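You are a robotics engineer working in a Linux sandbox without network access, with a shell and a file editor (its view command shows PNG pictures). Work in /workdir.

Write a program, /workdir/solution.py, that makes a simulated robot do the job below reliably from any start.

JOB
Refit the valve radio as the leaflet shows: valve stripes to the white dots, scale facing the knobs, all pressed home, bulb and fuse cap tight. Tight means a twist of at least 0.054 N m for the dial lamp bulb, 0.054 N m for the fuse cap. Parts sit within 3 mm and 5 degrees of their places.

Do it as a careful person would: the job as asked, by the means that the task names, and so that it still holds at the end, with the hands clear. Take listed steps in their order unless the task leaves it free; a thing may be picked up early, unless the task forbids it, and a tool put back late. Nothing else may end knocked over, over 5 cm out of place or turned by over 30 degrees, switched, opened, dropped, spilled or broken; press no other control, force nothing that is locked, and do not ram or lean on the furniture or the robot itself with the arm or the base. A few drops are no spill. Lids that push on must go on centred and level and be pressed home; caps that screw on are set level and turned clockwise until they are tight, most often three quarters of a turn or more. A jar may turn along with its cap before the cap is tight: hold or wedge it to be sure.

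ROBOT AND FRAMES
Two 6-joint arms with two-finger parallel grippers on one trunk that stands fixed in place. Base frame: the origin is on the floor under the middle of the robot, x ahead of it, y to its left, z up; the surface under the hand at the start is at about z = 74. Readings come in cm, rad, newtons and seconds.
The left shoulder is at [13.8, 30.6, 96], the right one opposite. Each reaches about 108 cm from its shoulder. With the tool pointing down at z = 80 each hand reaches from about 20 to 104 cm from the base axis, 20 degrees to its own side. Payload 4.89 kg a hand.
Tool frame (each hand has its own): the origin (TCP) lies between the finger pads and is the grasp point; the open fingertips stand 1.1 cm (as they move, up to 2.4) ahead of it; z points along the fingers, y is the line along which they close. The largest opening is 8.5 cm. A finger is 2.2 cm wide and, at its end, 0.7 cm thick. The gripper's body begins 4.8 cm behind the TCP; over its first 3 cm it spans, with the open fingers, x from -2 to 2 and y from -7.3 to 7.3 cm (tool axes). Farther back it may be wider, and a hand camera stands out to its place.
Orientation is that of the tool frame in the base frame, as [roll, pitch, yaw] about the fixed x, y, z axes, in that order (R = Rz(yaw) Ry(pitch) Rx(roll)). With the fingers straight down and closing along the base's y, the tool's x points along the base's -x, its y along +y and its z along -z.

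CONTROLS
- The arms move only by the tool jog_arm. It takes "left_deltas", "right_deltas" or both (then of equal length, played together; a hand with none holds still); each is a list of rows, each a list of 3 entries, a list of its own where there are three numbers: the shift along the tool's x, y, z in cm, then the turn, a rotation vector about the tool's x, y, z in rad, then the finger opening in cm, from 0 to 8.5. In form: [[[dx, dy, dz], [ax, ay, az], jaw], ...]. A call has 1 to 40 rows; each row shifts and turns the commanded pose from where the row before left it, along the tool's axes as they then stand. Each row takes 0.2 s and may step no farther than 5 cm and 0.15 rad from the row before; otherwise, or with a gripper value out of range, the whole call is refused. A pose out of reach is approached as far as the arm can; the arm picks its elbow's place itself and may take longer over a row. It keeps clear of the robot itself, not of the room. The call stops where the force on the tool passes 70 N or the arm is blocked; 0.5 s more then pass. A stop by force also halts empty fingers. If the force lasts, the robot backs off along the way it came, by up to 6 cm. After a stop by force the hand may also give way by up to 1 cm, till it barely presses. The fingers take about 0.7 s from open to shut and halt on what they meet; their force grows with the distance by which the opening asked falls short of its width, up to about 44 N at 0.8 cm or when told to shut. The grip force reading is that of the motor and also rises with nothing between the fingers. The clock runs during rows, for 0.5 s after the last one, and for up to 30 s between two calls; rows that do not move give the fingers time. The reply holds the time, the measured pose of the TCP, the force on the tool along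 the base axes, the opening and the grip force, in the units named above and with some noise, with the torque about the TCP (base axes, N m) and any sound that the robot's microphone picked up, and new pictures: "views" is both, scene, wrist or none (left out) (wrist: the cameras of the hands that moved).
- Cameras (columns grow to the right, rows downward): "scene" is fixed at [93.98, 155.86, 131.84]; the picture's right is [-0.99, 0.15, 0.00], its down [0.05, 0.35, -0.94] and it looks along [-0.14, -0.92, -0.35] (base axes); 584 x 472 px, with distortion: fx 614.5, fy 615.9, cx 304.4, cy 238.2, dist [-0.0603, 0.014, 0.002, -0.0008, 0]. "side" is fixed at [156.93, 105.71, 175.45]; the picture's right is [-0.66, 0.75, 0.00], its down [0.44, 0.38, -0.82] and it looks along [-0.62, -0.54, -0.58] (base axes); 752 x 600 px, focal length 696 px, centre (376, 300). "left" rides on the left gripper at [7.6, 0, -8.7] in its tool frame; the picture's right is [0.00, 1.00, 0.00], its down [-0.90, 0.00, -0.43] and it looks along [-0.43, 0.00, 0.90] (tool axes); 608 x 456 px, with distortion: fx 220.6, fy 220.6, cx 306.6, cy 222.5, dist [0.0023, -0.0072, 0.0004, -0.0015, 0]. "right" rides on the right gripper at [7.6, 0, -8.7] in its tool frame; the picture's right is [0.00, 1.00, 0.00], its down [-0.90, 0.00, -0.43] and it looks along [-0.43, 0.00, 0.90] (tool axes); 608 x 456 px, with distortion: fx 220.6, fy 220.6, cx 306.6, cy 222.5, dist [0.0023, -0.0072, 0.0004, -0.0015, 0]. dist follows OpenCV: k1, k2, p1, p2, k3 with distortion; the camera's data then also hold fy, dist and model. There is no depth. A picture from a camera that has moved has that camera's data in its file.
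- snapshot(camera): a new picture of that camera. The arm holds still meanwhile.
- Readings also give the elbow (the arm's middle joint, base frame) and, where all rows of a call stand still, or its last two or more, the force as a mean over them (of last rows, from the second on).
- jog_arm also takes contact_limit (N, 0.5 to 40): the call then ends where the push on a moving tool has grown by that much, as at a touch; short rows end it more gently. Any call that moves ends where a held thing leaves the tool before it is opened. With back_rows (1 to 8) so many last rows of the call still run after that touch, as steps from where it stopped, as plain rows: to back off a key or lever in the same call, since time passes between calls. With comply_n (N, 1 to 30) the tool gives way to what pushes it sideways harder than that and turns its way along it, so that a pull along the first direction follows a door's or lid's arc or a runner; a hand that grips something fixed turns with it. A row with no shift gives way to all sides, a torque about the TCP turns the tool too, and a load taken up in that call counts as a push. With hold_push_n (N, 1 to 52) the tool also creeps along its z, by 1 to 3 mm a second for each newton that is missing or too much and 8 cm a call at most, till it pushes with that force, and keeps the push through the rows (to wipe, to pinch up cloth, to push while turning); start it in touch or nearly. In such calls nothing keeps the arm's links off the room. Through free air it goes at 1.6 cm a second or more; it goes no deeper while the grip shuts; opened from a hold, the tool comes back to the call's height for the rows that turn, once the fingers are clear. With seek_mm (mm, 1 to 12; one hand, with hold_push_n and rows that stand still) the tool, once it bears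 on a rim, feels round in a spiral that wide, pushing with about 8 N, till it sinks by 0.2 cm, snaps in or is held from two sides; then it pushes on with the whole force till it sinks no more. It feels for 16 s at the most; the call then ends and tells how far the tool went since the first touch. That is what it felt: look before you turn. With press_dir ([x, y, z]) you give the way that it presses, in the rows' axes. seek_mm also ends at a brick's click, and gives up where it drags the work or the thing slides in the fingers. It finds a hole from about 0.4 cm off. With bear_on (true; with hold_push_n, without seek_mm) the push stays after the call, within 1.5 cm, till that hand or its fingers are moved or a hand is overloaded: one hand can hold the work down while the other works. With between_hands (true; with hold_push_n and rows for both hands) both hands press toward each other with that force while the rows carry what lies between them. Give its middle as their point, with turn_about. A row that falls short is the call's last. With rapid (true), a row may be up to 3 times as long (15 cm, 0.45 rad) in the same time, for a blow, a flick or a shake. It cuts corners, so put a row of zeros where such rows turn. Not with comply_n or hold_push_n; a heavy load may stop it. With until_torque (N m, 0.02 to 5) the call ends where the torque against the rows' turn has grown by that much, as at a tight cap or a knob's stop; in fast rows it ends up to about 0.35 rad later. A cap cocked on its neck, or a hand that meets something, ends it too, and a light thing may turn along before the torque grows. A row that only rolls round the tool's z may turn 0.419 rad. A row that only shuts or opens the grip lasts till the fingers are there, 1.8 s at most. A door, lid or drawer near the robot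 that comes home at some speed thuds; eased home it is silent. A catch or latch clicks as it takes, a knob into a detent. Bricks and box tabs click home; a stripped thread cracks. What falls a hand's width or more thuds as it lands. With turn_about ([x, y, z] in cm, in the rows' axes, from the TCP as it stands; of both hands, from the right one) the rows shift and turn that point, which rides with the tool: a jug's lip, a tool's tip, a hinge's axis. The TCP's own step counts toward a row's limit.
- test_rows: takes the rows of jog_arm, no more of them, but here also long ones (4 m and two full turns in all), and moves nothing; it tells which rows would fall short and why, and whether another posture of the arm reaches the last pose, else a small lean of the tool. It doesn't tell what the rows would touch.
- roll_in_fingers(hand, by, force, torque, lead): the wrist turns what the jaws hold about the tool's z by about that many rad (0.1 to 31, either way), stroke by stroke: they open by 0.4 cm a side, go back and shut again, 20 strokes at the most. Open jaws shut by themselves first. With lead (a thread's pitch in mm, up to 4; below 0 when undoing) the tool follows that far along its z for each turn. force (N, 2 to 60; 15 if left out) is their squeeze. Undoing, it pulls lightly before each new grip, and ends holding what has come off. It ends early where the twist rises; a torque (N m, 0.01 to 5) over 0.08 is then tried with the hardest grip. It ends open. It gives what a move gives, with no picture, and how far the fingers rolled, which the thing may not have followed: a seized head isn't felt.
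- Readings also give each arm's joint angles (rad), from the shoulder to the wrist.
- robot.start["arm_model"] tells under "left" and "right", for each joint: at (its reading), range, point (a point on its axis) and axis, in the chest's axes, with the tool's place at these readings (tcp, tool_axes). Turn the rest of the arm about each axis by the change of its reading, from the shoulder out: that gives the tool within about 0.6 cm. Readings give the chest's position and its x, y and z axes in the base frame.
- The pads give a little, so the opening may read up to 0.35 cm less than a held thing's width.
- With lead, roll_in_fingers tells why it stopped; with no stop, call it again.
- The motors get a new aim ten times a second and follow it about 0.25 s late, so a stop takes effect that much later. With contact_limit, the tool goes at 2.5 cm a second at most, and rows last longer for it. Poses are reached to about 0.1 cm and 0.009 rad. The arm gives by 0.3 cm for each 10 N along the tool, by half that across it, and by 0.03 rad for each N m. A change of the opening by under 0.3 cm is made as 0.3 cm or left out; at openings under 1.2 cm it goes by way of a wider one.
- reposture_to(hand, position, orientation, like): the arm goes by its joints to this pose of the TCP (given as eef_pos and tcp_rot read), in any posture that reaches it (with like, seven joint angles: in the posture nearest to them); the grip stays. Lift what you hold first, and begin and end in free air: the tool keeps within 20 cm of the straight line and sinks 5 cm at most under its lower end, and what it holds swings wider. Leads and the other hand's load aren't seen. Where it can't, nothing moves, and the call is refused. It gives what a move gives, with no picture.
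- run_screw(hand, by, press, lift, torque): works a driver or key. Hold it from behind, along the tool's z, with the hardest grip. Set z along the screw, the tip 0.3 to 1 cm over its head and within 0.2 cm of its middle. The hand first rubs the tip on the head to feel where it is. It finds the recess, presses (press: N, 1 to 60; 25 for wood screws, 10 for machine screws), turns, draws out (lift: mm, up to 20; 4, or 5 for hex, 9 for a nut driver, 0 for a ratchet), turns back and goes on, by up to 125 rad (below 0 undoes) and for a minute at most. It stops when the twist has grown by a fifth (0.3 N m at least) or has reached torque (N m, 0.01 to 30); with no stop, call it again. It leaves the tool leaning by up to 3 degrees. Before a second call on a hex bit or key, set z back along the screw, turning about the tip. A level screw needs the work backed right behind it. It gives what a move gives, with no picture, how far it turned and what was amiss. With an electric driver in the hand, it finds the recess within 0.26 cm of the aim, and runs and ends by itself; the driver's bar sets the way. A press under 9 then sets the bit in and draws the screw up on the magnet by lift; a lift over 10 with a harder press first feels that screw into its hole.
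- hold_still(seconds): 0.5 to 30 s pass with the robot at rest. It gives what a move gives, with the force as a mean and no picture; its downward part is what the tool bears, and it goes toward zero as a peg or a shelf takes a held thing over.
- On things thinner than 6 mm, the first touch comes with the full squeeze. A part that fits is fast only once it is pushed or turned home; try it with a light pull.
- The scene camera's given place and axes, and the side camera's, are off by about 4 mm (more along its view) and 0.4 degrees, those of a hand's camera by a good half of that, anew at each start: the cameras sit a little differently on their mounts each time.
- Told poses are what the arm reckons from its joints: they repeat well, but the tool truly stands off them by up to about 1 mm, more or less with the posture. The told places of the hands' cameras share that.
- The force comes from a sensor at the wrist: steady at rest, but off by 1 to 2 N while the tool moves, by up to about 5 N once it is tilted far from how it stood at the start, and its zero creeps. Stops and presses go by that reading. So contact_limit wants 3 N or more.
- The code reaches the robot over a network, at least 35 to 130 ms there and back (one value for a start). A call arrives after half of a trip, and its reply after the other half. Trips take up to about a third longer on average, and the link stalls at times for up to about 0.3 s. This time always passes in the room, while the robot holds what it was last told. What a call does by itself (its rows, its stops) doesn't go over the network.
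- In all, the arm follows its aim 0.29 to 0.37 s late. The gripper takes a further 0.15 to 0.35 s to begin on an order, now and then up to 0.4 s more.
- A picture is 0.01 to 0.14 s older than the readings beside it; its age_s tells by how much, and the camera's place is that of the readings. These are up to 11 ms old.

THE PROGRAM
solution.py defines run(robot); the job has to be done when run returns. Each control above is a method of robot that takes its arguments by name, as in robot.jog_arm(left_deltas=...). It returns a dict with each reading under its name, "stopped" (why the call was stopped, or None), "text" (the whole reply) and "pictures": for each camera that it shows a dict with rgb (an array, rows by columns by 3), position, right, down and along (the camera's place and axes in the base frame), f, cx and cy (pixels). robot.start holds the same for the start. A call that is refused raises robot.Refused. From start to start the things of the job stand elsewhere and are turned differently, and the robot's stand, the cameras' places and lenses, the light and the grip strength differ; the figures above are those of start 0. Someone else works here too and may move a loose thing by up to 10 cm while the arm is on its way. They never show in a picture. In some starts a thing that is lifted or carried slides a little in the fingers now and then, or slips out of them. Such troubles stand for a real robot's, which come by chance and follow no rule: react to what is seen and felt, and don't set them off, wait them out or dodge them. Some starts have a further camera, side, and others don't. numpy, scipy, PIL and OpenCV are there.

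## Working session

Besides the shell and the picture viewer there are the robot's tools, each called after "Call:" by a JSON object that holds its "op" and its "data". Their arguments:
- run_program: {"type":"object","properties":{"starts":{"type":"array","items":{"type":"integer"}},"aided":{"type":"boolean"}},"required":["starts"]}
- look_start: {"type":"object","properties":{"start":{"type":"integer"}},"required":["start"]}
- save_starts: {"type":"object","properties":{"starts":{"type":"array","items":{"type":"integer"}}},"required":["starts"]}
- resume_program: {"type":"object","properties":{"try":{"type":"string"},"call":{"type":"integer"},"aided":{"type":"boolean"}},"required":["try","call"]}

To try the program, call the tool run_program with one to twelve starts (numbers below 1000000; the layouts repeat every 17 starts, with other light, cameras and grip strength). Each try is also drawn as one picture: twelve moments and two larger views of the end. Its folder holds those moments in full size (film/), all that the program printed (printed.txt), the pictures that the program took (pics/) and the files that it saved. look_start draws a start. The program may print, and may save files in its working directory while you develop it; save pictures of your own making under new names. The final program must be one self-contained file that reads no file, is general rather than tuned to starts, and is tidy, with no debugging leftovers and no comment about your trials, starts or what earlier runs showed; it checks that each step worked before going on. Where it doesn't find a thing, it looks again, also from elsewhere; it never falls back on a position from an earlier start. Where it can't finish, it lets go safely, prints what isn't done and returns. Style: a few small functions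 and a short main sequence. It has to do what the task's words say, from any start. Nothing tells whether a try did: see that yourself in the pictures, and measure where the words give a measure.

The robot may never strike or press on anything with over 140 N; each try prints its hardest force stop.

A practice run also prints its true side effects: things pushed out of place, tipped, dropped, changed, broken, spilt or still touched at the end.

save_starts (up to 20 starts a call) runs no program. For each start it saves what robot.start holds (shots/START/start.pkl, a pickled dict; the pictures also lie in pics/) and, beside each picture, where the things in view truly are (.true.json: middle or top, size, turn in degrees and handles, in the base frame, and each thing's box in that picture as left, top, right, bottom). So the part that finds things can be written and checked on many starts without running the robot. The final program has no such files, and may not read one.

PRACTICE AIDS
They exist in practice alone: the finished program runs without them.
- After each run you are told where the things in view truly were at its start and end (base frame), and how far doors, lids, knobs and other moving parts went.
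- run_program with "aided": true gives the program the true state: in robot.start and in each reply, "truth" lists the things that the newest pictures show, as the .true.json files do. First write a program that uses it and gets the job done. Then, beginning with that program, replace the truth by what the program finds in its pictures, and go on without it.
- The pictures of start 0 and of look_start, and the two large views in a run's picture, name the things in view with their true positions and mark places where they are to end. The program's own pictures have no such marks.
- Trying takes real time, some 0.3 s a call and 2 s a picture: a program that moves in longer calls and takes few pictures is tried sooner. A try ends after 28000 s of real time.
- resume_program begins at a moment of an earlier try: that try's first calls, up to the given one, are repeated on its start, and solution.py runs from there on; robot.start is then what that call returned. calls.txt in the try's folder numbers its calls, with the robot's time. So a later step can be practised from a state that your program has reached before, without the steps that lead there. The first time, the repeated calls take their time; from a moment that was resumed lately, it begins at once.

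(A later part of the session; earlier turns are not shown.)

```bash
cd /workdir && cat src/40*.py src/45*.py
```

```text
# ---------------------------------------------------------------- fitting models to pictures

def in_sight(view, points, solids):
    """Which of the points no solid hides from the camera."""
    runs = np.array([0.7, 1.5, 2.5, 4.0, 6.0, 9.0])[:, None]
    return (distances(solids, points + runs[..., None] * unit(view.camera[:3, 3] - points), 1.0) > 0.04 * runs).all(0)


def outline(view, pieces, T, spacing=2.5):
    """Model points on the outlines that the view shows, with their outward normals in the picture."""
    cover, eye, found = view.hidden.copy(), apply(inverse(T), view.camera[:3, 3]), []
    for vertices in sorted(pieces, key=lambda piece: np.linalg.norm(piece.mean(0) - eye)):
        pixels = view.project(apply(T, vertices))
        ring = cv2.convexHull(pixels.astype(np.float32), returnPoints=False)[:, 0]
        ring = np.r_[ring, ring[0]]
        sides = np.diff(pixels[ring], axis=0) + 1e-9
        run = np.r_[0, np.cumsum(np.linalg.norm(sides, axis=1))]
        if 6 < run[-1] < 4000:
            at = np.arange(spacing / 2, run[-1], spacing)
            points = np.stack([np.interp(at, run, vertices[ring, axis]) for axis in range(3)], -1)
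            normals = unit(sides[np.searchsorted(run, at) - 1][:, ::-1] * [1, -1])
            spots = view.project(apply(T, points))
            free = (sample(cover, spots + 1.5 * normals, 1) == 0) & (sample(cover, spots - 1.5 * normals, 1) == 0)
            found.append((points[free], normals[free]))
        if np.ptp(vertices[:, 2]) > 0 or np.ptp(vertices[:, 0]) < 10:
            fill(cover, pixels, 1)
    return [np.concatenate(column) for column in zip(*found)] if found else (np.zeros((0, 3)), np.zeros((0, 2)))


def nearest_edges(view, pixels, normals, reach):
    """The edge next to each pixel along its normal, and a weight for its contrast."""
    steps = np.arange(-reach - 1.5, reach + 1.6, 0.5)
    line = pixels[:, None] + steps[None, :, None] * normals[:, None]
    along = (normals[:, ::-1] * [1, -1])[:, None]
    profile = np.sqrt(sum(sample(view.rgb, line + k * along) for k in (-1, 0, 1)) / 3 / view.hand.grey + 0.05)
    slope = np.linalg.norm(profile[:, 3:] - profile[:, :-3], axis=2)
    middle = (steps[3:] + steps[:-3]) / 2
    before, here, after = slope[:, :-2], slope[:, 1:-1], slope[:, 2:]
    merit = np.sqrt(here) * ((here > before) & (here >= after)) * np.exp(-(middle[1:-1] / reach) ** 2)
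    pick = np.arange(len(pixels)), merit.argmax(1)
    nudge = 0.25 * (before - after)[pick] / np.minimum((before - 2 * here + after)[pick], -1e-6)
    weight = np.clip((here[pick] - 0.03) / 0.08, 0, 1) * (merit[pick] > 0)
    return pixels + (middle[1:-1][pick[1]] + nudge.clip(-0.5, 0.5))[:, None] * normals, weight


def fit_edges(views, pieces, place, slack, reaches=(6, 4, 2.5, 2), solids=()):
    """Finds the numbers n for which the model at place(n, view) lies on the pictures' edges.

    slack tells how far each number may be from zero. Also gives the share of the outline that met an edge."""
    numbers, share = np.zeros(len(slack)), 0.0
    for reach in reaches:
        marks = []
        for view in views:
            T = place(numbers, view)
            points, normals = outline(view, pieces, T)
            seen = in_sight(view, apply(T, points), solids) if len(solids) else slice(None)
            points, normals = points[seen], normals[seen]
            if len(points) > 8:
                marks.append((view, points, normals, *nearest_edges(view, view.project(apply(T, points)), normals, reach)))
        if not marks:
            return numbers, 0.0
        weights = np.concatenate([mark[4] for mark in marks])

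        def misses(n):
            return np.concatenate([dot(view.project(apply(place(n, view), points)) - edges, normals)
                                   for view, points, normals, edges, _ in marks])

        for _ in range(4):
            miss = misses(numbers)
            slopes = np.stack([misses(numbers + 1e-4 * e) - miss for e in np.eye(len(slack))], 1) / 1e-4
            weighted = slopes.T * weights / (1 + (miss / (0.3 * reach)) ** 2)
            prior = 1 / np.asarray(slack, float) ** 2
            numbers = numbers - np.linalg.solve(weighted @ slopes + np.diag(prior), weighted @ miss + prior * numbers)
        share = np.mean((abs(misses(numbers)) < 1.0) & (weights > 0.2))
    return numbers, share


def nudged(T, n):
    """T moved on its level by n = (x, y, yaw)."""
    return shift(*T[:3, 3]) @ flat(n[0], n[1], 0, n[2]) @ pose(rotation=T[:3, :3])


def fit_flat(views, pieces, T, reaches=(6, 4, 2.5, 2), solids=(), slack=(1.0, 1.0, 0.3)):
    """Refines the pose of a thing that rests on a level surface."""
    n, share = fit_edges(views, pieces, lambda n, view: nudged(T, n), slack, reaches, solids)
    return nudged(T, n), share


class Chart:
    """The odds of the materials on level planes round a place, merged from several views."""

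    def __init__(self, views, middle, reach, cell=0.25):
        self.views, self.cell, self.levels = views, cell, {}
        self.xs, self.ys = (middle[axis] + np.arange(-reach, reach, cell) for axis in range(2))

    def odds(self, z, colour):
        z = round(z, 1)
        if z not in self.levels:
            points = plane_points(shift(z=z), self.xs, self.ys).astype(np.float32)
            total, weights = np.zeros(points.shape[:2] + (len(COLOURS),), np.float32), np.full(points.shape[:2], 1e-3, np.float32)
            for view in self.views:
                rays, pixels = view.camera[:3, 3] - points, view.project(points)
                weight = (rays[..., 2] ** 2 / dot(rays, rays)) ** 4 * (30 / rays[..., 2]) ** 2
                seen = view.shows(pixels) & (weight > 0.003)
                if seen.any():
                    total[seen] += colour_odds(view.tones(pixels[seen])) * weight[seen, None]
                    weights[seen] += weight[seen]
            self.levels[z] = (total / weights[..., None]).astype(np.float16)
        return odds_of(self.levels[z], colour)

    def match(self, look, yaws, count=1, apart=3.0, allowed=True):
        """The best (score, x, y, yaw) for a look: a list of (colour, level, points, weight)."""
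        radius = int(max(np.linalg.norm(term[2], axis=1).max() for term in look) / self.cell) + 2
        maps = {term[:2]: self.odds(term[1], term[0]) for term in look}
        scores = []
        for yaw in yaws:
            kernels = {key: np.zeros((2 * radius + 1,) * 2, np.float32) for key in maps}
            for colour, z, points, weight in look:
                column, row = np.round(apply(turn(Z * yaw), points)[:, :2] / self.cell + radius).astype(int).T
                np.add.at(kernels[colour, z], (row, column), weight / len(points))
            scores.append(sum(cv2.filter2D(maps[key], -1, kernels[key], borderType=cv2.BORDER_CONSTANT) for key in maps))
        best, best_yaw = np.max(scores, 0), np.asarray(yaws)[np.argmax(scores, 0)]
        best[~np.broadcast_to(allowed, best.shape)] = -1
        found = []
        for _ in range(count):
            row, column = np.unravel_index(best.argmax(), best.shape)
            found.append((best[row, column], self.xs[column], self.ys[row], best_yaw[row, column]))
            best[np.hypot(*np.meshgrid(self.xs - self.xs[column], self.ys - self.ys[row])) < apart] = -1
        return found


# ---------------------------------------------------------------- finding parts

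def lying(kind, x, y, z, yaw, roll=0.0):
    """The pose of a part that lies with its middle at (x, y, z) and its top toward yaw; at roll 0 its -y side is down."""
    dip = 0.03 if len(kind.bands) > 1 and kind.half[0] < 1.42 else 0.0
    return flat(x, y, z + 2 * dip, yaw) @ turn(Y * (np.pi / 2 + dip)) @ turn(Z * (np.pi / 2 + roll)) @ shift(z=-kind.height / 2)


def middle_of(kind, T):
    return apply(T, Z * kind.height / 2)


def is_upright(T):
    return bool(T[2, 2] > 0.9)


def lying_look(kind, z):
    width, length, look = 2 * min(kind.half), kind.height, []
    for materials, low, high in kind.bands:
        inside = area((low + high - length) / 2, 0, max(high - low - 0.7, 0.4), max(width - 0.9, 0.4))
        look.append((materials, z, inside, 1 / len(kind.bands)))
        if materials != METAL:
            look.append((materials, z, border((low + high - length) / 2, 0, high - low + 1.6, 2 * max(kind.half) + 1.4), -1 / len(kind.bands)))
    return look + [("brass ochre wood", z, area(0.6 - length / 2, 0, 0.6, 1.4), 0.25 * bool(kind.pins))]


def standing_look(kind, foot):
    rounds = [(materials, round(foot + kind.height - 0.4), radius) for materials, radius in kind.top]
    rounds += [(materials, round(foot + (low + high) / 2), min(kind.half) / 2) for materials, low, high in kind.bands[:1]]
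    return ([(materials, z, disc(0, 0, radius), 1 / len(rounds)) for materials, z, radius in rounds]
            + [(materials, z, disc(0, 0, max(kind.half) + 1), -1 / len(rounds)) for materials, z, _ in rounds])


def likeness(views, kind, T, solids=()):
    """How much the pictures show the part's materials where it would be. A side that hardly shows counts little."""
    skins = [(materials, disc(0, 0, radius) + Z * (kind.height - 0.1), Z) for materials, radius in kind.top]
    for materials, low, high in kind.bands:
        normals = lathe([(0, 1)] * 4)
        skins.append((materials, normals * (*kind.half, 0) + Z * np.repeat(np.linspace(low + 0.4, high - 0.4, 4), 32)[:, None], normals))
    sums = np.full((len(skins), 2), 1e-6)
    for view in views:
        eye = apply(inverse(T), view.camera[:3, 3])
        for row, (materials, points, normals) in zip(sums, skins):
            pixels = view.project(apply(T, points))
            weights = (dot(unit(eye - points), normals) - 0.4).clip(0) * view.shows(pixels) / len(points)
            weights *= in_sight(view, apply(T, points) + 0.2 * Z, solids)
            row += weights @ odds_of(colour_odds(view.tones(pixels)), materials), weights.sum()
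    trust = (sums[:, 1] / max(len(views), 1) / 0.05).clip(0, 1)
    return float(np.prod((0.03 + 0.96 * sums[:, 0] / sums[:, 1]) ** (trust / max(trust.sum(), 1))))


def best_views(views, point, count, solids=()):
    """The views that show the point nearest and most from above."""
    cube = point + 2 * corners(*[(-1, 1)] * 3)
    near = sorted(views, key=lambda view: np.linalg.norm((view.camera[:3, 3] - point) * [1.4, 1.4, 1]))
    showing = (view for view in near if view.shows(view.project(cube)).mean() > 0.6 and in_sight(view, point[None] + 0.7 * Z, solids))
    return list(itertools.islice(showing, count))


def refit(views, kind, T, solids=()):
    """Refines the pose of a resting part, and rates it from 0 to 1."""
    middle = middle_of(kind, T)
    views = best_views(views, middle, 3, solids)
    if not views:
        return T, 0.0
    centre, spins = shift(*middle), len(kind.pins) > 1 and not kind.square and not is_upright(T)
    place = lambda n, view=None: nudged(centre, n) @ inverse(centre) @ T @ turn(Z * n[3] * spins)
    n, share = fit_edges(views, kind.pieces, place, (1.0, 1.0, 0.3, 0.5), (6, 3.5, 2, 2), solids)
    return place(n), share * likeness(views, kind, place(n), solids)


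def is_missing(view, kind, T, solids=()):
    """Whether the picture shows neither the part's colours nor its edges at T, though it should."""
    if not best_views([view], middle_of(kind, T), 1, solids) or 0.3 < likeness([view], kind, T, solids) < 1:
        return False
    return fit_flat([view], kind.pieces, T, (3, 2), solids, (0.05, 0.05, 0.01))[1] < 0.4


def guesses(chart, kind, floor):
    """Rough poses of the part wherever the chart looks like it. floor(points) gives the level that a part rests on there."""
    levels = floor(plane_points(np.eye(4), chart.xs, chart.ys))
    flat_ones, upright_ones = [], []
    for level in np.unique(levels[np.isfinite(levels)]):
        allowed = levels == level
        for half, roll in {kind.half[0]: np.pi / 2, kind.half[1]: 0.0}.items() if kind.bands else ():
            look, roll = lying_look(kind, round(2 * (level + (1.4 if kind.square else 1) * half)) / 2), roll if kind.square else 0.6
            flat_ones += [(score, lying(kind, x, y, level + half, yaw, roll)) for score, x, y, yaw in chart.match(look, compass(24), 3, 2.5, allowed)]
        if min(kind.half) > 0.9:
            upright_ones += [(score, shift(x, y, level)) for score, x, y, _ in chart.match(standing_look(kind, level), [0], 3, 2.5, allowed)]
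    best = lambda found, count: [T for score, T in sorted(found, key=lambda item: -item[0])[:count] if score > 0.15]
    return best(flat_ones, 4) + best(upright_ones, 2 if kind.bands else 4)


def turned_round(kind, T):
    """The other poses that have nearly the same coloured body."""
    if is_upright(T):
        return [T @ turn(Z * a) for a in (0.4, 0.8, 1.2, 1.6, 2.0, 2.4, 2.8)[:7 if kind.symmetry == 2 else 3]] if kind.square and kind.pins else []
    if not kind.bands or len(kind.bands) > 1 and kind.bands[1][0] != METAL:
        return []
    centre = shift(*apply(T, Z * sum(kind.bands[0][1:]) / 2))
    return [centre @ turn(Z * a) @ inverse(centre) @ T for a in compass(2 if kind.bands[0][2] > 5 else 16 if kind.height > 5 else 8)[1:]]


def best_fit(views, kind, T, solids=()):
    """The best refined (pose, rating) among T and its turned forms."""
    if likeness(best_views(views, middle_of(kind, T), 3, solids), kind, T, solids) < 0.2:
        return T, 0.0
    return max((refit(views, kind, other, solids) for other in [T] + turned_round(kind, T)), key=lambda fit: fit[1])


def stripe_roll(views, T, solids=()):
    """The turn about a valve's axis that brings its -y side to the white stripe, or None if no view shows the stripe."""
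    angles = compass(180)
    normals = np.stack([np.sin(angles), -np.cos(angles), 0 * angles], -1)
    points = 1.43 * normals + np.array([1.7, 2.0, 2.3, 2.6])[:, None, None] * Z
    best = (0.25, None)
    for view in views:
        pixels, rays = view.project(apply(T, points)), unit(apply(inverse(T), view.camera[:3, 3]) - points)
        facing = dot(rays, normals)
        seen = (facing > 0.2) & (facing < 0.93) & view.shows(pixels) & in_sight(view, apply(T, points).reshape(-1, 3), solids).reshape(facing.shape)
        tones = view.tones(pixels)
        light = cv2.blur(tones[..., 0] - abs(tones[..., 1:]).sum(-1) / 2, (3, 1))
        ridge = (light - np.maximum(np.roll(light, 6, 1), np.roll(light, -6, 1))) * seen
        ridge = np.sort(ridge, 0)[:3].mean(0)
        best = max(best, (ridge.max(), angles[ridge.argmax()]), key=lambda item: item[0])
    return best[1]


def pin_roll(views, kind, T):
    """The turn about a round part's axis at which its pins meet the most edges, or None if they hardly show."""
    scores, rolls = [], compass(48)[:48 // kind.symmetry]
    for roll in rolls:
        score = 0.0
        for view in views:
            points, normals = outline(view, kind.pieces, T @ turn(Z * roll), 1.5)
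            on_pins = (points[:, 2] < PIN - 0.1) & (np.hypot(*points[:, :2].T) < 1.1)
            pixels = view.project(apply(T @ turn(Z * roll), points[on_pins]))
            edges, weights = nearest_edges(view, pixels, normals[on_pins], 2)
            score += (weights * np.exp(-dot(edges - pixels, normals[on_pins]) ** 2) - 0.35).sum()
        scores.append(score)
    return rolls[np.argmax(scores)] if max(scores) > 4 else None
```

```bash
cd /workdir && cat src/50*.py src/55*.py src/60*.py
```

```text
# ---------------------------------------------------------------- what the hand must keep clear of

HOVER = 6.0


def block(T, x, y, z, rounding=0.0):
    """A box with these spans in the frame T, its upright edges rounded."""
    spans = np.array([x, y, z], float)
    return T @ shift(*spans.mean(1)), np.ptp(spans, axis=1) / 2, rounding


def post(T, x, y, radius, top):
    return block(T, (x - radius, x + radius), (y - radius, y + radius), (0, top), radius)


def slab(T, width, depth):
    """A flat thing that rests on the table and has its top's middle at T."""
    return block(T, (-width / 2, width / 2), (-depth / 2, depth / 2), (TABLE_Z - 2 - T[2, 3], 0))


def body(kind, T):
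    x, y = np.maximum(kind.half, 1.42) if len(kind.bands) > 1 else kind.half
    return block(T, (-x, x), (-y, y), (0, kind.height), 0 if kind.square else x)


def deck_solids(deck):
    return ([slab(deck, 35, 22.5), block(deck, (-16.2, -10.1), (1.9, 8.5), (0, 5.1)), post(deck, *FUSE_HOLDER, 1.0, 2.0),
             post(deck, *LAMP_HOLDER, 0.7, 2.1)] + [post(deck, *shaft, 0.7, 1.4) for shaft in SHAFTS]
            + [post(deck, VALVE_X[name], VALVE_Y, 1.75, 1.0) for name in ("mixer", "amplifier")]
            + [block(deck, (x - 0.55, x + 0.55), (9.25, 10.75), (0, 4.4)) for x in (-6.8, 12.8)])


def distances(solids, points, reach=8.0):
    """The signed distance from each point to the nearest solid; right only up to reach."""
    cloud = np.ascontiguousarray(points.reshape(-1, 3).T, np.float32)
    nearest = np.minimum(cloud[2] - TABLE_Z, reach)
    low, high = cloud.min(1, initial=1e3) - reach, cloud.max(1, initial=-1e3) + reach
    for T, half, rounding in solids:
        extent = abs(T[:3, :3]) @ half
        if (T[:3, 3] + extent > low).all() and (T[:3, 3] - extent < high).all():
            local = inverse(T).astype(np.float32)
            x, y, z = abs(local[:3, :3] @ cloud + local[:3, 3:]) - np.float32(half - (rounding, rounding, 0))[:, None]
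            side = np.sqrt(x.clip(0) ** 2 + y.clip(0) ** 2) + np.maximum(x, y).clip(None, 0) - np.float32(rounding)
            nearest = np.minimum(nearest, np.sqrt(side.clip(0) ** 2 + z.clip(0) ** 2) + np.maximum(side, z).clip(None, 0))
    return nearest.reshape(points.shape[:-1])


def finger_balls(opening):
    """Rows of x, y, z and radius in the tool frame that cover the two fingers' ends."""
    y, tip = opening / 2, fingertip(opening)
    points = np.r_[corners((-1.1, 1.1), (y, y + 0.72), tip - np.array([0, 0.5, 1.1, 1.9, 2.8, 3.7])),
                   corners((0,), (y, y + 0.72), (tip,)), corners((-0.8, 0.8), (y + 1.38,), tip - np.array([0.6, 1.2, 2.0, 3.0]))]
    return np.c_[np.r_[points, points * [1, -1, 1]], np.full(2 * len(points), 0.06)]


def hand_balls(opening):
    """The same for the rest of the gripper, with a margin."""
    y, tip = opening / 2, fingertip(opening)
    links = [(x, *place, 1.05) for x, start, end in ((1.05, (y + 0.75, tip - 4.5), (1.4, -8.4)), (0.5, (y + 2.55, tip - 5.1), (6.1, -7.4)))
             for place in np.linspace(start, end, 4)]
    half = np.array(links + [(0.5, 2.0, -7.6, 1.7), (0.5, 0, -7.6, 1.7), (0, 4.0, -9.5, 2.2)])
    return np.concatenate([half * (a, b, 1, 1) for a in (1, -1) for b in (1, -1)]
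                          + [[(8.4, 0, -10.2, 2.8), (5, 0, -11.3, 2.3), (-3.6, 0, -10.2, 2.6), (0, 0, -11.8, 4.3), (0, 0, -15.5, 4.6),
                              (0, 0, -19.5, 5.2)]])


def gripper_balls(opening):
    return np.r_[finger_balls(opening), hand_balls(opening)]


def part_balls(kind, T):
    """Balls that cover a part at T."""
    radius = min(kind.half) * (1.4 if kind.square else 1.1) + 0.2
    along = lambda low, high: np.linspace(low, high, int((high - low) / 1.5) + 2)
    across = along(-kind.half[0], kind.half[0]) if kind.half[0] > radius else (0,)
    centres = corners(across, (0,), along(min(radius, kind.height / 2), max(kind.height - radius, kind.height / 2)))
    return np.c_[apply(T, centres), np.full(len(centres), radius)]


def clearance(solids, tools, balls):
    """For a stack of tool poses, how far the balls stay from the solids."""
    centres = balls[:, :3] @ tools[:, :3, :3].transpose(0, 2, 1) + tools[:, None, :3, 3]
    return (distances(solids, centres) - balls[:, 3]).min(1)


def arm_clearance(solids, side, tools):
    """The same for wrist and forearm; below zero also where a pose is out of reach."""
    joints, reachable = backward(side, tools)
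    elbow, end, first, second = forward(side, joints)[1]
    centres = np.stack([second, first, end] + [end + (elbow - end) * k for k in (0.25, 0.5)], 1)
    return np.where(reachable, distances(solids, centres).min(1) - 7.0, -1.0)


def way_out(tools):
    """The steepest way up along which the pads slide off what is between them."""
    return unit(Z - tools[..., :3, 1] * tools[..., 2, 1, None])


def backed_off(tools, distance):
    moved = tools.copy()
    moved[..., :3, 3] += way_out(tools) * distance
    return moved


def approach_clearance(solids, side, tools, balls):
    """The least clearance on the way down to each pose."""
    least = np.minimum(arm_clearance(solids, side, tools), arm_clearance(solids, side, backed_off(tools, HOVER)))
    for distance in (0, 0.8, 2.0, 4.0, HOVER):
        open_ones = least > 0
        least[open_ones] = np.minimum(least[open_ones], clearance(solids, backed_off(tools[open_ones], distance), balls))
    return least


# ---------------------------------------------------------------- choosing grasps

@dataclass(eq=False)
class Part:
    name: str
    place: tuple  # on the deck
    home: float  # the height of its foot over the deck once it is in
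    depth: float  # how far it goes down from where a miss would stop it
    free: float  # how far above home it is clear of its seat
    touch: float  # the force, in N, that tells of a miss
    pressed: bool = True  # whether it has to be pressed home
    T: np.ndarray = None  # its pose, while it is found and not in the hand
    rating: float = 0.0  # how well the pictures bore that pose out
    roll_known: bool = False
    fitted: bool = False

    @property
    def kind(self):
        return KINDS[self.name]

    @property
    def middle(self):
        return middle_of(self.kind, self.T)


@dataclass(eq=False)
class Grasp:
    hold: np.ndarray  # the tool's pose in the part's frame
    width: float
    slack: float  # room on each side while the fingers come and go
    cost: float
    firm: bool  # good for pushing the part home
    goal: np.ndarray = None  # where the part is to go


def contact_length(kind, axis, hold):
    """How long a stretch of the part the pads bear on."""
    tip, (low, high) = fingertip(kind.widths[axis]), kind.grip
    across = np.arange(0.1 - min(kind.half[1 - axis], 1.5), min(kind.half[1 - axis], 1.5), 0.2) if kind.square else (-0.2, 0, 0.2)
    along = np.arange(low - 0.55, high, 0.1)
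    x, _, ahead = apply(inverse(hold), corners(across, (0,), along)).T
    covered = ((abs(x) < 1.1) & (ahead < tip) & (ahead > tip - 3.7)).reshape(-1, len(along)).sum(0) >= 3
    on_base = len(kind.bands) > 1 and covered[along < low].any()
    return 0.0 if on_base else 0.1 * covered[along > low].sum()


@functools.lru_cache(None)
def holds(kind, axis):
    """Tool poses that close along y on the part's width along that axis, with their cost, firmness and family."""
    width, found = kind.widths[axis], []
    wanted = min(2.6, 0.8 * np.ptp(kind.grip))
    for tilt, camera in itertools.product((0, 15, 30, 40, 50, 60, 75, 90, 110, 130, 145), (0, 1)):
        places = itertools.product(np.linspace(*kind.grip, 7), (-1.3, -1.0, -0.6, -0.3, 0.0, 0.25, 0.45, 0.7, 1.1, 1.9))
        for z, depth in places if tilt else [(z, 0) for z in np.arange(*kind.grip, 0.2)]:
            hold = shift(z=z) @ turn(Y * np.radians(tilt)) @ turn(X * np.pi) @ turn(Z * np.pi * camera) @ shift(z=depth - fingertip(width))
            length, lowest = contact_length(kind, axis, hold), apply(hold, finger_balls(width)[:, :3])[:, 2].min()
            cost = 3 * max(0, 1 - length / wanted) - 0.1 * length + 0.8 * min(tilt / 57, 1.6) ** 2 + 0.03 * lowest + 0.1 * abs(hold[0, 3])
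            if length > 0.45:
                found.append((hold, cost, length > 0.55 * wanted and tilt <= 60, 1000 * tilt + 100 * camera + int(12 * lowest / kind.height + 20)))
    columns = [np.array(column) for column in zip(*found)]
    palm = hand_balls(width)
    free = clearance([body(kind, shift(z=100))], shift(z=100) @ columns[0], palm[abs(palm[:, 1]) < 1]) > 0
    return [column[free] for column in columns]


def rolls(part):
    """The turns about the part's axis at which the fingers may close on it, each with the axis of its thickness there."""
    if part.kind.square:
        return [(0, 1), (np.pi, 1)] + [(np.pi / 2, 0), (-np.pi / 2, 0)] * (part.kind.half[0] < 4)
    if is_upright(part.T):
        return [(roll, 1) for roll in compass(24)]
    return [(np.arctan2(part.T[2, 1], part.T[2, 0]) + np.radians(lean), 1) for lean in (0, -10, 10, -20, 20)]


def strain(joints):
    """A cost for postures near the ends of the elbow's and the wrist's ranges."""
    bend, roll = joints[:, 2], abs(joints[:, 5])
    return 2 * (0.6 - bend).clip(0) + 8 * (bend - 2.48).clip(0) + 0.05 * roll ** 2 + 5 * (roll - 2.7).clip(0)


def grasps(solids, side, part):
    """The ways to take the part where it is."""
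    found = []
    for roll, axis in rolls(part):
        stack, costs, firm, family = holds(part.kind, axis)
        stack, width = turn(Z * roll) @ stack, part.kind.widths[axis]
        tools = part.T @ stack
        joints, usable = backward(side, tools)
        costs = costs + strain(joints) / 2 + (tools[:, 2, 1] / 0.35) ** 2
        usable &= (tools[:, 2, 2] < -0.45) & (abs(tools[:, 2, 1]) < 0.4) & (joints[:, 2] < 2.6)
        usable[usable] = clearance(solids, tools[usable], finger_balls(width + 0.4)[::6]) > 0
        left, best = np.flatnonzero(usable), {}
        for slack, penalty in ((0.7, 0.0), (0.4, 0.3), (0.2, 1.2)):
            room = approach_clearance(solids, side, tools[left], gripper_balls(width + 2 * slack))
            for i, free in zip(left[room > 0], room[room > 0]):
                cost = costs[i] + penalty + 4 * max(0, 0.2 - free)
                if family[i] not in best or cost < best[family[i]].cost:
                    best[family[i]] = Grasp(stack[i], width, slack, cost, firm[i])
            left = left[room < 0.1]
        found += best.values()
    return found


def pairings(solids, side, options, goals, goal_costs=0.0):
    """The grasps, each with a goal at which the hand has room to let go, the best first."""
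    if not options or not len(goals):
        return
    tools = (np.array(goals)[None] @ np.array([grasp.hold for grasp in options])[:, None]).reshape(-1, 4, 4)
    joints, reachable = backward(side, tools)
    costs = (np.array([grasp.cost for grasp in options])[:, None] + goal_costs + np.zeros(len(goals))).ravel()
    costs = costs + strain(joints)
    order = [i for i in np.argsort(costs) if reachable[i] and tools[i, 2, 2] < -0.45]
    for first in range(0, min(len(order), 6000), 300):
        batch = np.array(order[first:first + 300])
        widths = np.array([options[i // len(goals)].width for i in batch])
        room = np.zeros(len(batch))
        for width in set(widths):
            room[widths == width] = approach_clearance(solids, side, tools[batch[widths == width]], gripper_balls(width + 0.8))
        totals = costs[batch] + 2 * (0.5 - room).clip(0)
        for k in np.argsort(totals):
            if room[k] > 0:
                yield replace(options[batch[k] // len(goals)], goal=goals[batch[k] % len(goals)], cost=totals[k])


# ---------------------------------------------------------------- what is known about the bench

def leaflet_parts():
    """The parts in the leaflet's order."""
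    plugged = lambda name, place, free=1.65: Part(name, place, -1.25, 1.25, free, 10)
    return ([plugged("aerial", (-15.0, 9.5), 5.6), Part("scale", (3.0, 10.0), 0.0, 4.3, 4.8, 2.2)]
            + [plugged("coil can", PLATES[1]), plugged("coil can", PLATES[2]), plugged("capacitor", PLATES[0])]
            + [Part("bulb", LAMP_HOLDER, 2.0, 0.8, 0.8, 2.5, False)]
            + [plugged(name, (VALVE_X[name], VALVE_Y)) for name in ("detector", "output", "rectifier", "mixer", "amplifier")]
            + [Part("screening can", (VALVE_X[name], VALVE_Y), 0.05, 1.0, 6.6, 8) for name in ("mixer", "amplifier")]
            + [Part("fuse", FUSE_HOLDER, 0.2, 1.8, 2.3, 2.5, False), plugged("plug", (-7.5, -8.0))]
            + [Part("fuse cap", FUSE_HOLDER, 1.9, 1.5, 2.0, 2.5, False)] + [Part("knob", shaft, 0.3, 1.1, 1.6, 8) for shaft in SHAFTS])


FIXTURES = {"deck": (DECK_LOOK, DECK_MARKS, DECK_Z, 35.0, 22.5), "rack": (RACK_LOOK, RACK_MARKS, RACK_Z, 18.0, 30.0),
            "tray": (TRAY_LOOK, TRAY_MARKS, TRAY_Z, 18.0, 30.0), "spare": (SPARE_LOOK, SPARE_MARKS, TRAY_Z, 15.0, 28.0),
            "leaflet": (LEAFLET_LOOK, LEAFLET_MARKS, TABLE_Z, 42.0, 0.1)}


class Bench:
    """The poses of the fixtures (the spare tray belongs to another job), of the parts and of what the hand carries."""

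    def __init__(self, hand):
        self.hand, self.parts, self.frames = hand, leaflet_parts(), {}
        self.bystanders, self.mirages, self.surveys, self.rim, self.scores = [], [], 0, None, {}
        self.load, self.grasp = None, None

    def solids(self, *without):
        found = self.bystanders + [body(part.kind, part.T) for part in self.parts if part.T is not None and part not in without]
        for name, T in self.frames.items():
            if name == "leaflet":
                found.append(block(T @ LEAFLET_SHEET, (-21.5, 21.5), (0, 30.5), (-3, 0.5)))
            else:
                found += deck_solids(T) if name == "deck" else [slab(T, *FIXTURES[name][3:])]
        return found

    def covers(self, name, points, margin=0.0):
        local = abs(apply(inverse(self.frames[name]), points))
        return (local[..., 0] < FIXTURES[name][3] / 2 + margin) & (local[..., 1] < FIXTURES[name][4] / 2 + margin)

    def floor(self, points):
        """The level on which a part would rest at each point; not a number where none can be."""
        levels = np.where(np.any([self.covers(name, points, 24) for name in ("deck", "rack", "tray")], 0), TABLE_Z, np.nan)
        for name in set(self.frames) - {"leaflet"}:
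            levels[self.covers(name, points)] = np.nan if name == "spare" else FIXTURES[name][2]
        if "leaflet" in self.frames:
            local = apply(inverse(self.frames["leaflet"]), points)
            levels[(abs(local[..., 0]) < 21) & (local[..., 1] > 0) & (local[..., 1] < 30)] = np.nan
        return levels

    def on_table(self, point):
        """Whether the point lies among the things that the table was seen to bear."""
        return cv2.pointPolygonTest(self.rim, tuple(map(float, point[:2])), True) > -0.3

    def free_spots(self, part):
        """A few points, on the table and on the rack, with room to lay a part down."""
        grid = apply(self.frames["deck"], area(0, 0, 80, 80, 1.5))
        grid = grid[[cv2.pointPolygonTest(self.rim, tuple(point), True) > 2 for point in grid[:, :2].tolist()]] * (1, 1, 0) + TABLE_Z * Z
        room = distances(self.solids(part), grid + 8 * Z, 20).clip(0, 8) / 4 + self.elbow_room(part, grid)
        room -= 0.3 * (np.linalg.norm((grid - shoulder(self.hand.side))[:, :2], axis=1) - 80).clip(0)
        spots = []
        for point in grid[np.argsort(-room)][:np.sum(room > 5)]:
            if len(spots) < 4 and all(np.linalg.norm(point - spot) > 7 for spot in spots):
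                spots.append(point)
        return spots + [apply(self.frames["rack"], RACK_FLAT)]

    def elbow_room(self, part, points):
        return distances([(shift(z=50) @ T, half, rounding) for T, half, rounding in self.solids(part)], points + 51.5 * Z, 8)

    def stands(self, part):
        """The poses in which the trays hold such a part, and the one in which it stands on its seat."""
        rack, tray = self.frames["rack"], self.frames["tray"]
        places = {"knob": KNOB_PLACES, "screening can": CAN_PLACES, "fuse cap": [CAP_PLACE]}.get(part.name, [])
        holes = [AERIAL_HOLE] if part.name == "aerial" else RACK_HOLES + [PLUG_HOLE] * (part.name == "plug") if part.kind.pins else []
        sunk = {"fuse": [shift(*FUSE_PLACE, -1.4)], "bulb": [shift(*BULB_HOLE, -0.9)],
                "scale": [flat(*SCALE_PLACE, 0, -np.pi / 2)]}.get(part.name, [])
        return [rack @ shift(*hole, -PIN) for hole in holes] + [tray @ T for T in sunk + [shift(*place, 0) for place in places]]

    def seats(self, part):
        return [self.frames["deck"] @ flat(*part.place, part.home, roll) for roll in compass(part.kind.symmetry or 24)]

    def has_room(self, part, T, squeeze=0.8):
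        """Whether the part could be at T without lying in the other things, its support aside."""
        radius = min(part.kind.half)
        axis = apply(T, np.outer(np.linspace(min(PIN + radius, part.kind.height / 2), part.kind.height - radius, 5), Z))
        return distances(self.solids(part), axis + Z * (1.5 * is_upright(T) + max(0, 0.2 - squeeze))).min() > radius - squeeze

    def balance(self, views):
        """Takes the white balance from the table round the fixtures, where it is a little shaded."""
        points = np.concatenate([apply(self.frames[name], border(0, 0, *np.add(FIXTURES[name][3:], margin)))
                                 for name in ("deck", "rack", "tray") for margin in (6, 9)]) * (1, 1, 0) + TABLE_Z * Z
        self.hand.grey = 1.1 * bench_grey(views, points[self.floor(points) == TABLE_Z])

    def find_fixtures(self, chart, names):
        """Tells whether all of them are known afterwards."""
        points = plane_points(np.eye(4), chart.xs, chart.ys)
        for name in names:
            look, marks, z = FIXTURES[name][:3]
            allowed = ~np.any([self.covers(other, points, 5) for other in set(self.frames) - {name}] + [points[..., 2] > 0], 0)
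            if name == "spare":
                allowed &= self.covers("rack", points, 20)
            score, x, y, yaw = chart.match(look, compass(90), allowed=allowed)[0]
            T, share = fit_flat(chart.views, marks, flat(x, y, z, yaw))
            self.scores[name] = score, share
            if score > (0.35 if name in ("leaflet", "spare") else 0.55):
                self.frames[name] = T
        return set(names) <= set(self.frames)

    def find_bystanders(self, chart):
        """Whatever stands on the spare tray."""
        if "spare" in self.frames:
            points = plane_points(np.eye(4), chart.xs, chart.ys)
            taken = (chart.odds(TRAY_Z + 1, "wood") < 0.4) & self.covers("spare", points, -2.0)
            for contour in cv2.findContours(taken.astype(np.uint8), cv2.RETR_EXTERNAL, cv2.CHAIN_APPROX_NONE)[0]:
                middle, size, angle = cv2.minAreaRect(points[contour[:, 0, 1], contour[:, 0, 0], :2].astype(np.float32))
                x, y = np.array(size) / 2 + 0.3
                if len(contour) > 8:
                    self.bystanders.append(block(flat(*middle, TRAY_Z, np.radians(angle)), (-x, x), (-y, y), (0, 6), 0.7 * min(x, y)))

    def track(self, view):
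        """Brings the near fixtures' poses in line with a new picture."""
        solids = self.solids()
        if self.load:
            solids.append(body(self.load.kind, view.tool @ inverse(self.grasp.hold)))
        for name in set(self.frames) - {"leaflet"}:
            if self.covers(name, view.tool[:3, 3], 7):
                T, share = fit_flat([view], FIXTURES[name][1], self.frames[name], (5, 3, 2, 2), solids, (0.1, 0.1, 0.004))
                if share > 0.5:
                    for part in self.parts:
                        if part.fitted and name == "deck":
                            part.T = T @ inverse(self.frames[name]) @ part.T
                    self.frames[name] = T

    def find_parts(self, parts, chart, least):
        """Looks for the parts where they are expected, and for the rest all over the chart. The surest finds count first."""
        near = lambda T: T is not None and chart.xs[0] < T[0, 3] < chart.xs[-1] and chart.ys[0] < T[1, 3] < chart.ys[-1]
        before = {part: part.T for part in parts}
        for part in parts:
            part.T = None
        for guessing, limit in ((False, 0.45), (True, least)):
            found = []
            for part in {part.name: part for part in parts if part.T is None}.values():
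                poses = [T for T in self.stands(part) + [before[twin] for twin in parts if twin.name == part.name] if near(T)]
                found += self.ratings(part, chart.views, poses + (guesses(chart, part.kind, self.floor) if guessing else []))
            for rating, name, T in sorted(found, key=lambda item: -item[0] * 0.7 ** self.doubts(*item[1:])):
                part = next((part for part in parts if part.name == name and part.T is None), None)
                if part and rating > limit and self.has_room(part, T):
                    part.T, part.rating = T, rating
        for part, T in before.items():
            part.roll_known &= T is not None and part.T is not None and gap(T, part.T)[0] < 0.5 and gap(T, part.T)[1] < 0.3

    def ratings(self, part, views, poses):
        """(rating, name, refined pose) for each pose. Poses that parts seldom take count less."""
        found, solids = [], self.solids(part)
        for T, rating in (best_fit(views, part.kind, T, solids) for T in poses if self.has_room(part, T, 1.2)):
            if not any(gap(T, stand)[0] < 0.7 for stand in self.stands(part)):
                rating *= 0.95 if not is_upright(T) and self.floor(middle_of(part.kind, T)) == TABLE_Z else 0.8
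            found.append((rating, part.name, T))
        return found

    def doubts(self, name, T):
        """How often a close look did not bear out such a part there."""
        return sum(name == other and gap(T, place)[0] < 3 for other, place in self.mirages)
```

```bash
cd /workdir && cat src/65*.py src/80*.py
```

```text
# ---------------------------------------------------------------- getting about and looking

def swing(side, A, B, step=4.5):
    """Poses from A (left out) to B with all joints turning evenly."""
    start, end = backward(side, np.array([A, B]))[0]
    along = lambda count: list(forward(side, np.linspace(start, end, count + 1))[0])
    rough = along(12)
    distance, angle = np.max([gap(P, Q) for P, Q in zip(rough, rough[1:])], 0)
    return along(int(12.5 * max(distance / step, angle * 32 / step)) + 1)[1:-1] + [B]


def raised(side, T, height):
    """T lifted to at least this height, and drawn toward the shoulder as far as the arm's reach demands."""
    inward = unit((shoulder(side) - T[:3, 3]) * (1, 1, 0))
    poses = np.array([shift(*max(0, height - T[2, 3]) * (Z + slope * inward)) @ T for slope in (0, 0.15, 0.3, 0.5, 0.8, 1.2, 2.0)])
    return poses[backward(side, poses)[1].argmax()]


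def travel(bench, goal):
    """Moves the hand to the goal by the lowest way that keeps it and its load clear."""
    hand, solids = bench.hand, bench.solids()
    balls = gripper_balls(hand.opening if bench.load else max(hand.jaw, hand.opening))
    if bench.load:
        balls = np.r_[balls, part_balls(bench.load.kind, inverse(bench.grasp.hold))]
    near = bench.load or gap(hand.tool, goal)[0] < 3
    for height in (0, 86, 90, 94, 98, 103, 110, 118) if near else (TALL + 2, 91, 94, 98, 103, 110, 118):
        A, B = raised(hand.side, hand.tool, height), raised(hand.side, goal, height)
        legs = lambda step: [between(hand.tool, A, step), swing(hand.side, A, B, step), between(B, goal, step)]
        path = np.array([hand.tool] + sum(legs(1.5), []))
        room = np.minimum(clearance(solids, path, balls), 2 * arm_clearance(solids, hand.side, path) + 1)
        run = 0.2 * np.r_[0, np.cumsum(np.linalg.norm(np.diff(path[:, :2, 3], axis=0), axis=1))]
        if (room >= np.minimum(1.2, np.minimum(room[0] + run, room[-1] + run[-1] - run) - 0.15)).all():
            if not hand.play([T for leg in legs(4.5) for T in leg + leg[-1:] * (len(leg) > 1)]):
                raise Trouble(f"the arm was stopped on its way ({hand.stopped})")
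            return
    raise Trouble("there is no clear way for the arm")


def look_at(bench, point, offset):
    """Takes a picture of the point from about point + offset."""
    hand, eye = bench.hand, point + offset
    outward = unit((eye - shoulder(hand.side)) * (1, 1, 0))
    choices = list(itertools.product((0, 2, 4, 7, 11, 16, 22), (0, 2, 5, 9), np.radians((0, 20, 35, 50)), compass(12)))
    tools = np.array([shift(*eye - back * outward + up * Z) @ turn(np.cross(outward, Z) * tilt) @ turn(Z * yaw) @ turn(X * np.pi)
                      for back, up, tilt, yaw in choices]) @ shift(*-CAMERA[:3, 3])
    x, y, z = (inverse(tools @ CAMERA) @ np.r_[point, 1])[:, :3].T
    joints = backward(hand.side, np.r_[tools, [hand.tool]])[0]
    costs = (np.array([back + 0.7 * up for back, up, _, _ in choices]) + 5 * np.hypot(x / z, y / z + 0.25)
             + 1.2 * abs(joints[:-1] - joints[-1]).max(1))
    usable = (abs(x) < 0.6 * z) & (y > -0.6 * z) & (y < 0.05 * z) & (arm_clearance(bench.solids(), hand.side, tools) > 0.5)
    usable[usable] = clearance(bench.solids() + [slab(shift(z=TALL - 1.5), 400, 400)], tools[usable], gripper_balls(8.5)) > 1.5
    if not usable.any():
        raise Trouble("the camera can't get there")
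    hand.jaw = 8.5
    travel(bench, tools[np.flatnonzero(usable)[costs[usable].argmin()]])
    return hand.look()


def look_down(hand, x, y, facing=X):
    """Takes a picture from so high up that nothing on the bench is in the way."""
    goal = aimed((x, y, 116), -Z, -facing)
    hand.line(shift(z=max(0, 116 - hand.tool[2, 3])) @ hand.tool)
    hand.play(swing(hand.side, hand.tool, goal) + [goal])
    return hand.look()


def overview(hands):
    """Finds the fixtures, and gives the bench with the arm that is nearer to the rack. The other arm is put aside."""
    bench, views = Bench(hands[0]), []
    for spots in (((48, 32), (78, 36)), ((60, 60), (70, 15))):
        views += [look_down(hand, x, y * hand.side) for hand in sorted(hands, key=lambda hand: abs(hand.tool[1, 3])) for x, y in spots]
        if bench.find_fixtures(Chart(views, (70, 0), 85, 0.5), ("deck", "rack", "tray")):
            break
    else:
        raise Trouble("the radio and its trays are not all in sight")
    bench.hand, idle = sorted(hands, key=lambda hand: np.linalg.norm(bench.frames["rack"][:3, 3] - shoulder(hand.side)))
    idle.play(swing(idle.side, idle.tool, aimed((28, 48 * idle.side, 115), -Z, -X)))
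    views, middle = [view for view in views if view.hand is bench.hand], bench.frames["deck"][:3, 3]
    for angles in ((0.9, -0.9), (1.8, -1.8)):
        views += [look_down(bench.hand, *middle[:2], heading(angle)) for angle in angles]
        bench.balance(views)
        if bench.find_fixtures(Chart(views, middle, 60, 0.5), ("leaflet",)):
            return bench
    raise Trouble("the leaflet is not in sight")


def calibrate(bench):
    """Finds how the camera sits on the hand, from three differently turned looks at the deck."""
    hand, deck, views = bench.hand, bench.frames["deck"], []
    inward = unit((shoulder(hand.side) - deck[:3, 3]) * (1, 1, 0))
    for yaw in (-1.7, 0, 1.7):
        tools = np.array([aimed(deck[:3, 3] + inward * back + Z * (13 + back), -Z, apply(turn(Z * yaw), inward)) for back in range(0, 20, 2)])
        room = np.minimum(clearance(bench.solids(), tools, gripper_balls(8.5)) - 1.5, arm_clearance(bench.solids(), hand.side, tools))
        travel(bench, tools[np.argmax(room > 0.9)])
        views.append(hand.look())
    mount = lambda n: shift(*n[3:6]) @ turn(n[6:9])
    place = lambda n, view: view.told @ inverse(mount(n)) @ inverse(view.told) @ nudged(deck, n)
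    n, share = fit_edges(views, DECK_MARKS, place, (1, 1, 0.3, 0.3, 0.3, 0.3, 0.005, 0.005, 0.005), (14, 10, 7, 4, 2.5, 2, 2))
    if share < 0.7:
        raise Trouble("the deck does not show clearly enough to measure the camera by it")
    hand.mount, bench.frames["deck"] = mount(n), nudged(deck, n)


def survey(bench):
    """Looks all round the fixtures, each time from other places, and finds the loose parts."""
    spots = ([("tray", *spot) for spot in ((13, -8), (13, 14), (-12, 18), (-4, -4), (-22, -16))]
             + [("rack", x, y * way) for x, way in ((26, 1), (9, -1), (-9, 1)) for y in (-15, 0, 15)])
    offset = (30, 24, 35)[bench.surveys % 3] * Z + min(bench.surveys, 1) * 5 * heading(2.4 * bench.surveys)
    views = [look_at(bench, apply(bench.frames[name], (x, y + 2, 0)), offset) for name, x, y in spots]
    bench.balance(views)
    chart = Chart(views, bench.frames["deck"][:3, 3], 60, 1 / 3)
    if not bench.surveys:
        bench.find_fixtures(chart, ("rack", "tray", "spare"))
        bench.find_bystanders(chart)
    bench.surveys += 1
    loose = {part: part.T for part in bench.parts if not part.fitted and part is not bench.load}
    bench.find_parts(list(loose), chart, 0.25)
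    for part, T in loose.items():
        if part.T is None and T is not None and bench.has_room(part, T):
            part.T = T
    feet = [apply(T, patch(0, 0, *FIXTURES[name][3:])) for name, T in bench.frames.items()]
    bench.rim = cv2.convexHull(np.float32(np.vstack(feet + [part.middle for part in bench.parts if part.T is not None])[:, :2]))


def find_stripe(bench, part, views):
    """Looks at a standing valve from the sides till its stripe shows."""
    side = -part.T[:3, 1] if part.roll_known else unit((shoulder(bench.hand.side) - part.middle) * (1, 1, 0))
    for angle in (0, 1.9, -1.9, np.pi):
        views.append(look_at(bench, part.middle, Z * 15 + 12 * apply(turn(Z * angle), side)))
        part.T = refit(views, part.kind, part.T, bench.solids(part))[0]
        roll = stripe_roll(views[2:], part.T, bench.solids(part))
        part.T, part.roll_known = part.T @ turn(Z * (roll or 0)), roll is not None
        if part.roll_known:
            return


def inspect(bench, part):
    """Finds the part's pose, and those of its neighbours, from close by; gives the pictures."""
    for _ in range(4):
        if part.T is None:
            survey(bench)
            continue
        expected, middle = part.T, part.middle
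        across = np.cross(Z, unit((middle - shoulder(bench.hand.side)) * (1, 1, 0)))
        views = [look_at(bench, middle, 20 * Z + side * across) for side in (-5.5, 5.5)]
        bench.track(views[1])
        bench.find_parts([part], Chart(views, middle, 16, 0.25), max(0.3, 0.42 - 0.04 * bench.doubts(part.name, expected)))
        if part.T is not None and np.linalg.norm(part.middle - middle) < 2.5:
            break
        bench.mirages.append((part.name, expected))
    else:
        raise Trouble("it does not show clearly")
    for other in bench.parts:
        if other.T is not None and other is not part and not other.fitted and np.linalg.norm(other.middle - part.middle) < 11:
            T, rating = best_fit(views, other.kind, other.T, bench.solids(other))
            other.T = T if rating > 0.45 and not is_upright(T) else other.T
    if part.kind.square or not part.kind.symmetry:
        part.roll_known = True
    elif is_upright(part.T) and part.kind.symmetry == 1:
        find_stripe(bench, part, views)
    elif not is_upright(part.T):
        roll = pin_roll(views, part.kind, part.T) if part.kind.symmetry == 2 else None
        part.T, part.roll_known = part.T @ turn(Z * (roll or 0)), roll is not None
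    return views


# ---------------------------------------------------------------- screwing and the main sequence

def screw_tight(bench, part):
    """Screws in the part that rests on its holder, and ends with a measured twist."""
    hand, kind = bench.hand, part.kind
    width = kind.widths[0]
    tool = from_above(bench, part, kind.grip[1] - 0.9, width + 0.8, np.linspace(-0.1, 1.7, 10))
    hand.jaw = width + 1.4
    travel(bench, shift(z=HOVER) @ tool)
    view = hand.look()
    if likeness([view], kind, bench.seats(part)[0]) < 0.15:
        raise Trouble("it does not stand on its holder")
    hand.line(tool, 1.0, rest=1, contact_limit=6)
    hand.settle(tool)
    for _ in range(4):
        hand.read(hand.robot.roll_in_fingers(hand=hand.name, by=8, force=20, torque=0.07, lead=2))
        if hand.stopped:
            break
    hand.rest()
    zero = hand.torque[2]
    hand.grip(width - 0.3)
    for _ in range(40):
        hand.play([hand.tool @ turn(Z * 0.03)] * 2)
        if hand.torque[2] - zero > 0.085:
            break
    tight = hand.torque[2] - zero > 0.085 and tool[2, 3] - hand.tool[2, 3] > 0.3
    hand.grip(width + 1.0)
    hand.line(shift(z=HOVER) @ hand.tool, 2.0)
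    if not tight:
        raise Trouble("it did not get tight")


def recover(bench):
    """Gets the hand empty and clear after a step went wrong."""
    hand, part = bench.hand, bench.load
    if part and hand.opening > bench.grasp.width - 0.35:
        T = hand.tool @ inverse(bench.grasp.hold)
        move = hole_move(bench, part, [bench.grasp]) or rest_move(bench, part, [bench.grasp], T)
        if move:
            deliver(bench, move, False, away=np.zeros(3))
            return
    bench.load = None
    hand.line(backed_off(hand.tool, max(0.0, 86 - hand.tool[2, 3])), 1.5)
    if part:
        part.T = lying(part.kind, *hand.tool[:2, 3], TABLE_Z + min(part.kind.half), 0)


def fit(bench, part):
    for _ in range(14):
        try:
            if advance(bench, part):
                if part.name in ("bulb", "fuse cap"):
                    screw_tight(bench, part)
                part.fitted = True
                return
        except Trouble as trouble:
            print(f"{part.name}: {trouble}; trying again")
            try:
                recover(bench)
            except Trouble as trouble:
                print(f"{part.name}: {trouble}")
    raise Trouble(f"the {part.name} could not be fitted")


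def run(robot):
    bench = None
    try:
        bench = overview([Hand(robot, "left"), Hand(robot, "right")])
        calibrate(bench)
        survey(bench)
        for part in bench.parts:
            fit(bench, part)
    except Trouble as trouble:
        print(f"Stopped: {trouble}.")
    if bench:
        bench.hand.line(shift(z=max(0.0, 100 - bench.hand.tool[2, 3])) @ bench.hand.tool)
        print("Not fitted:", ", ".join(part.name for part in bench.parts if not part.fitted) or "nothing")
```

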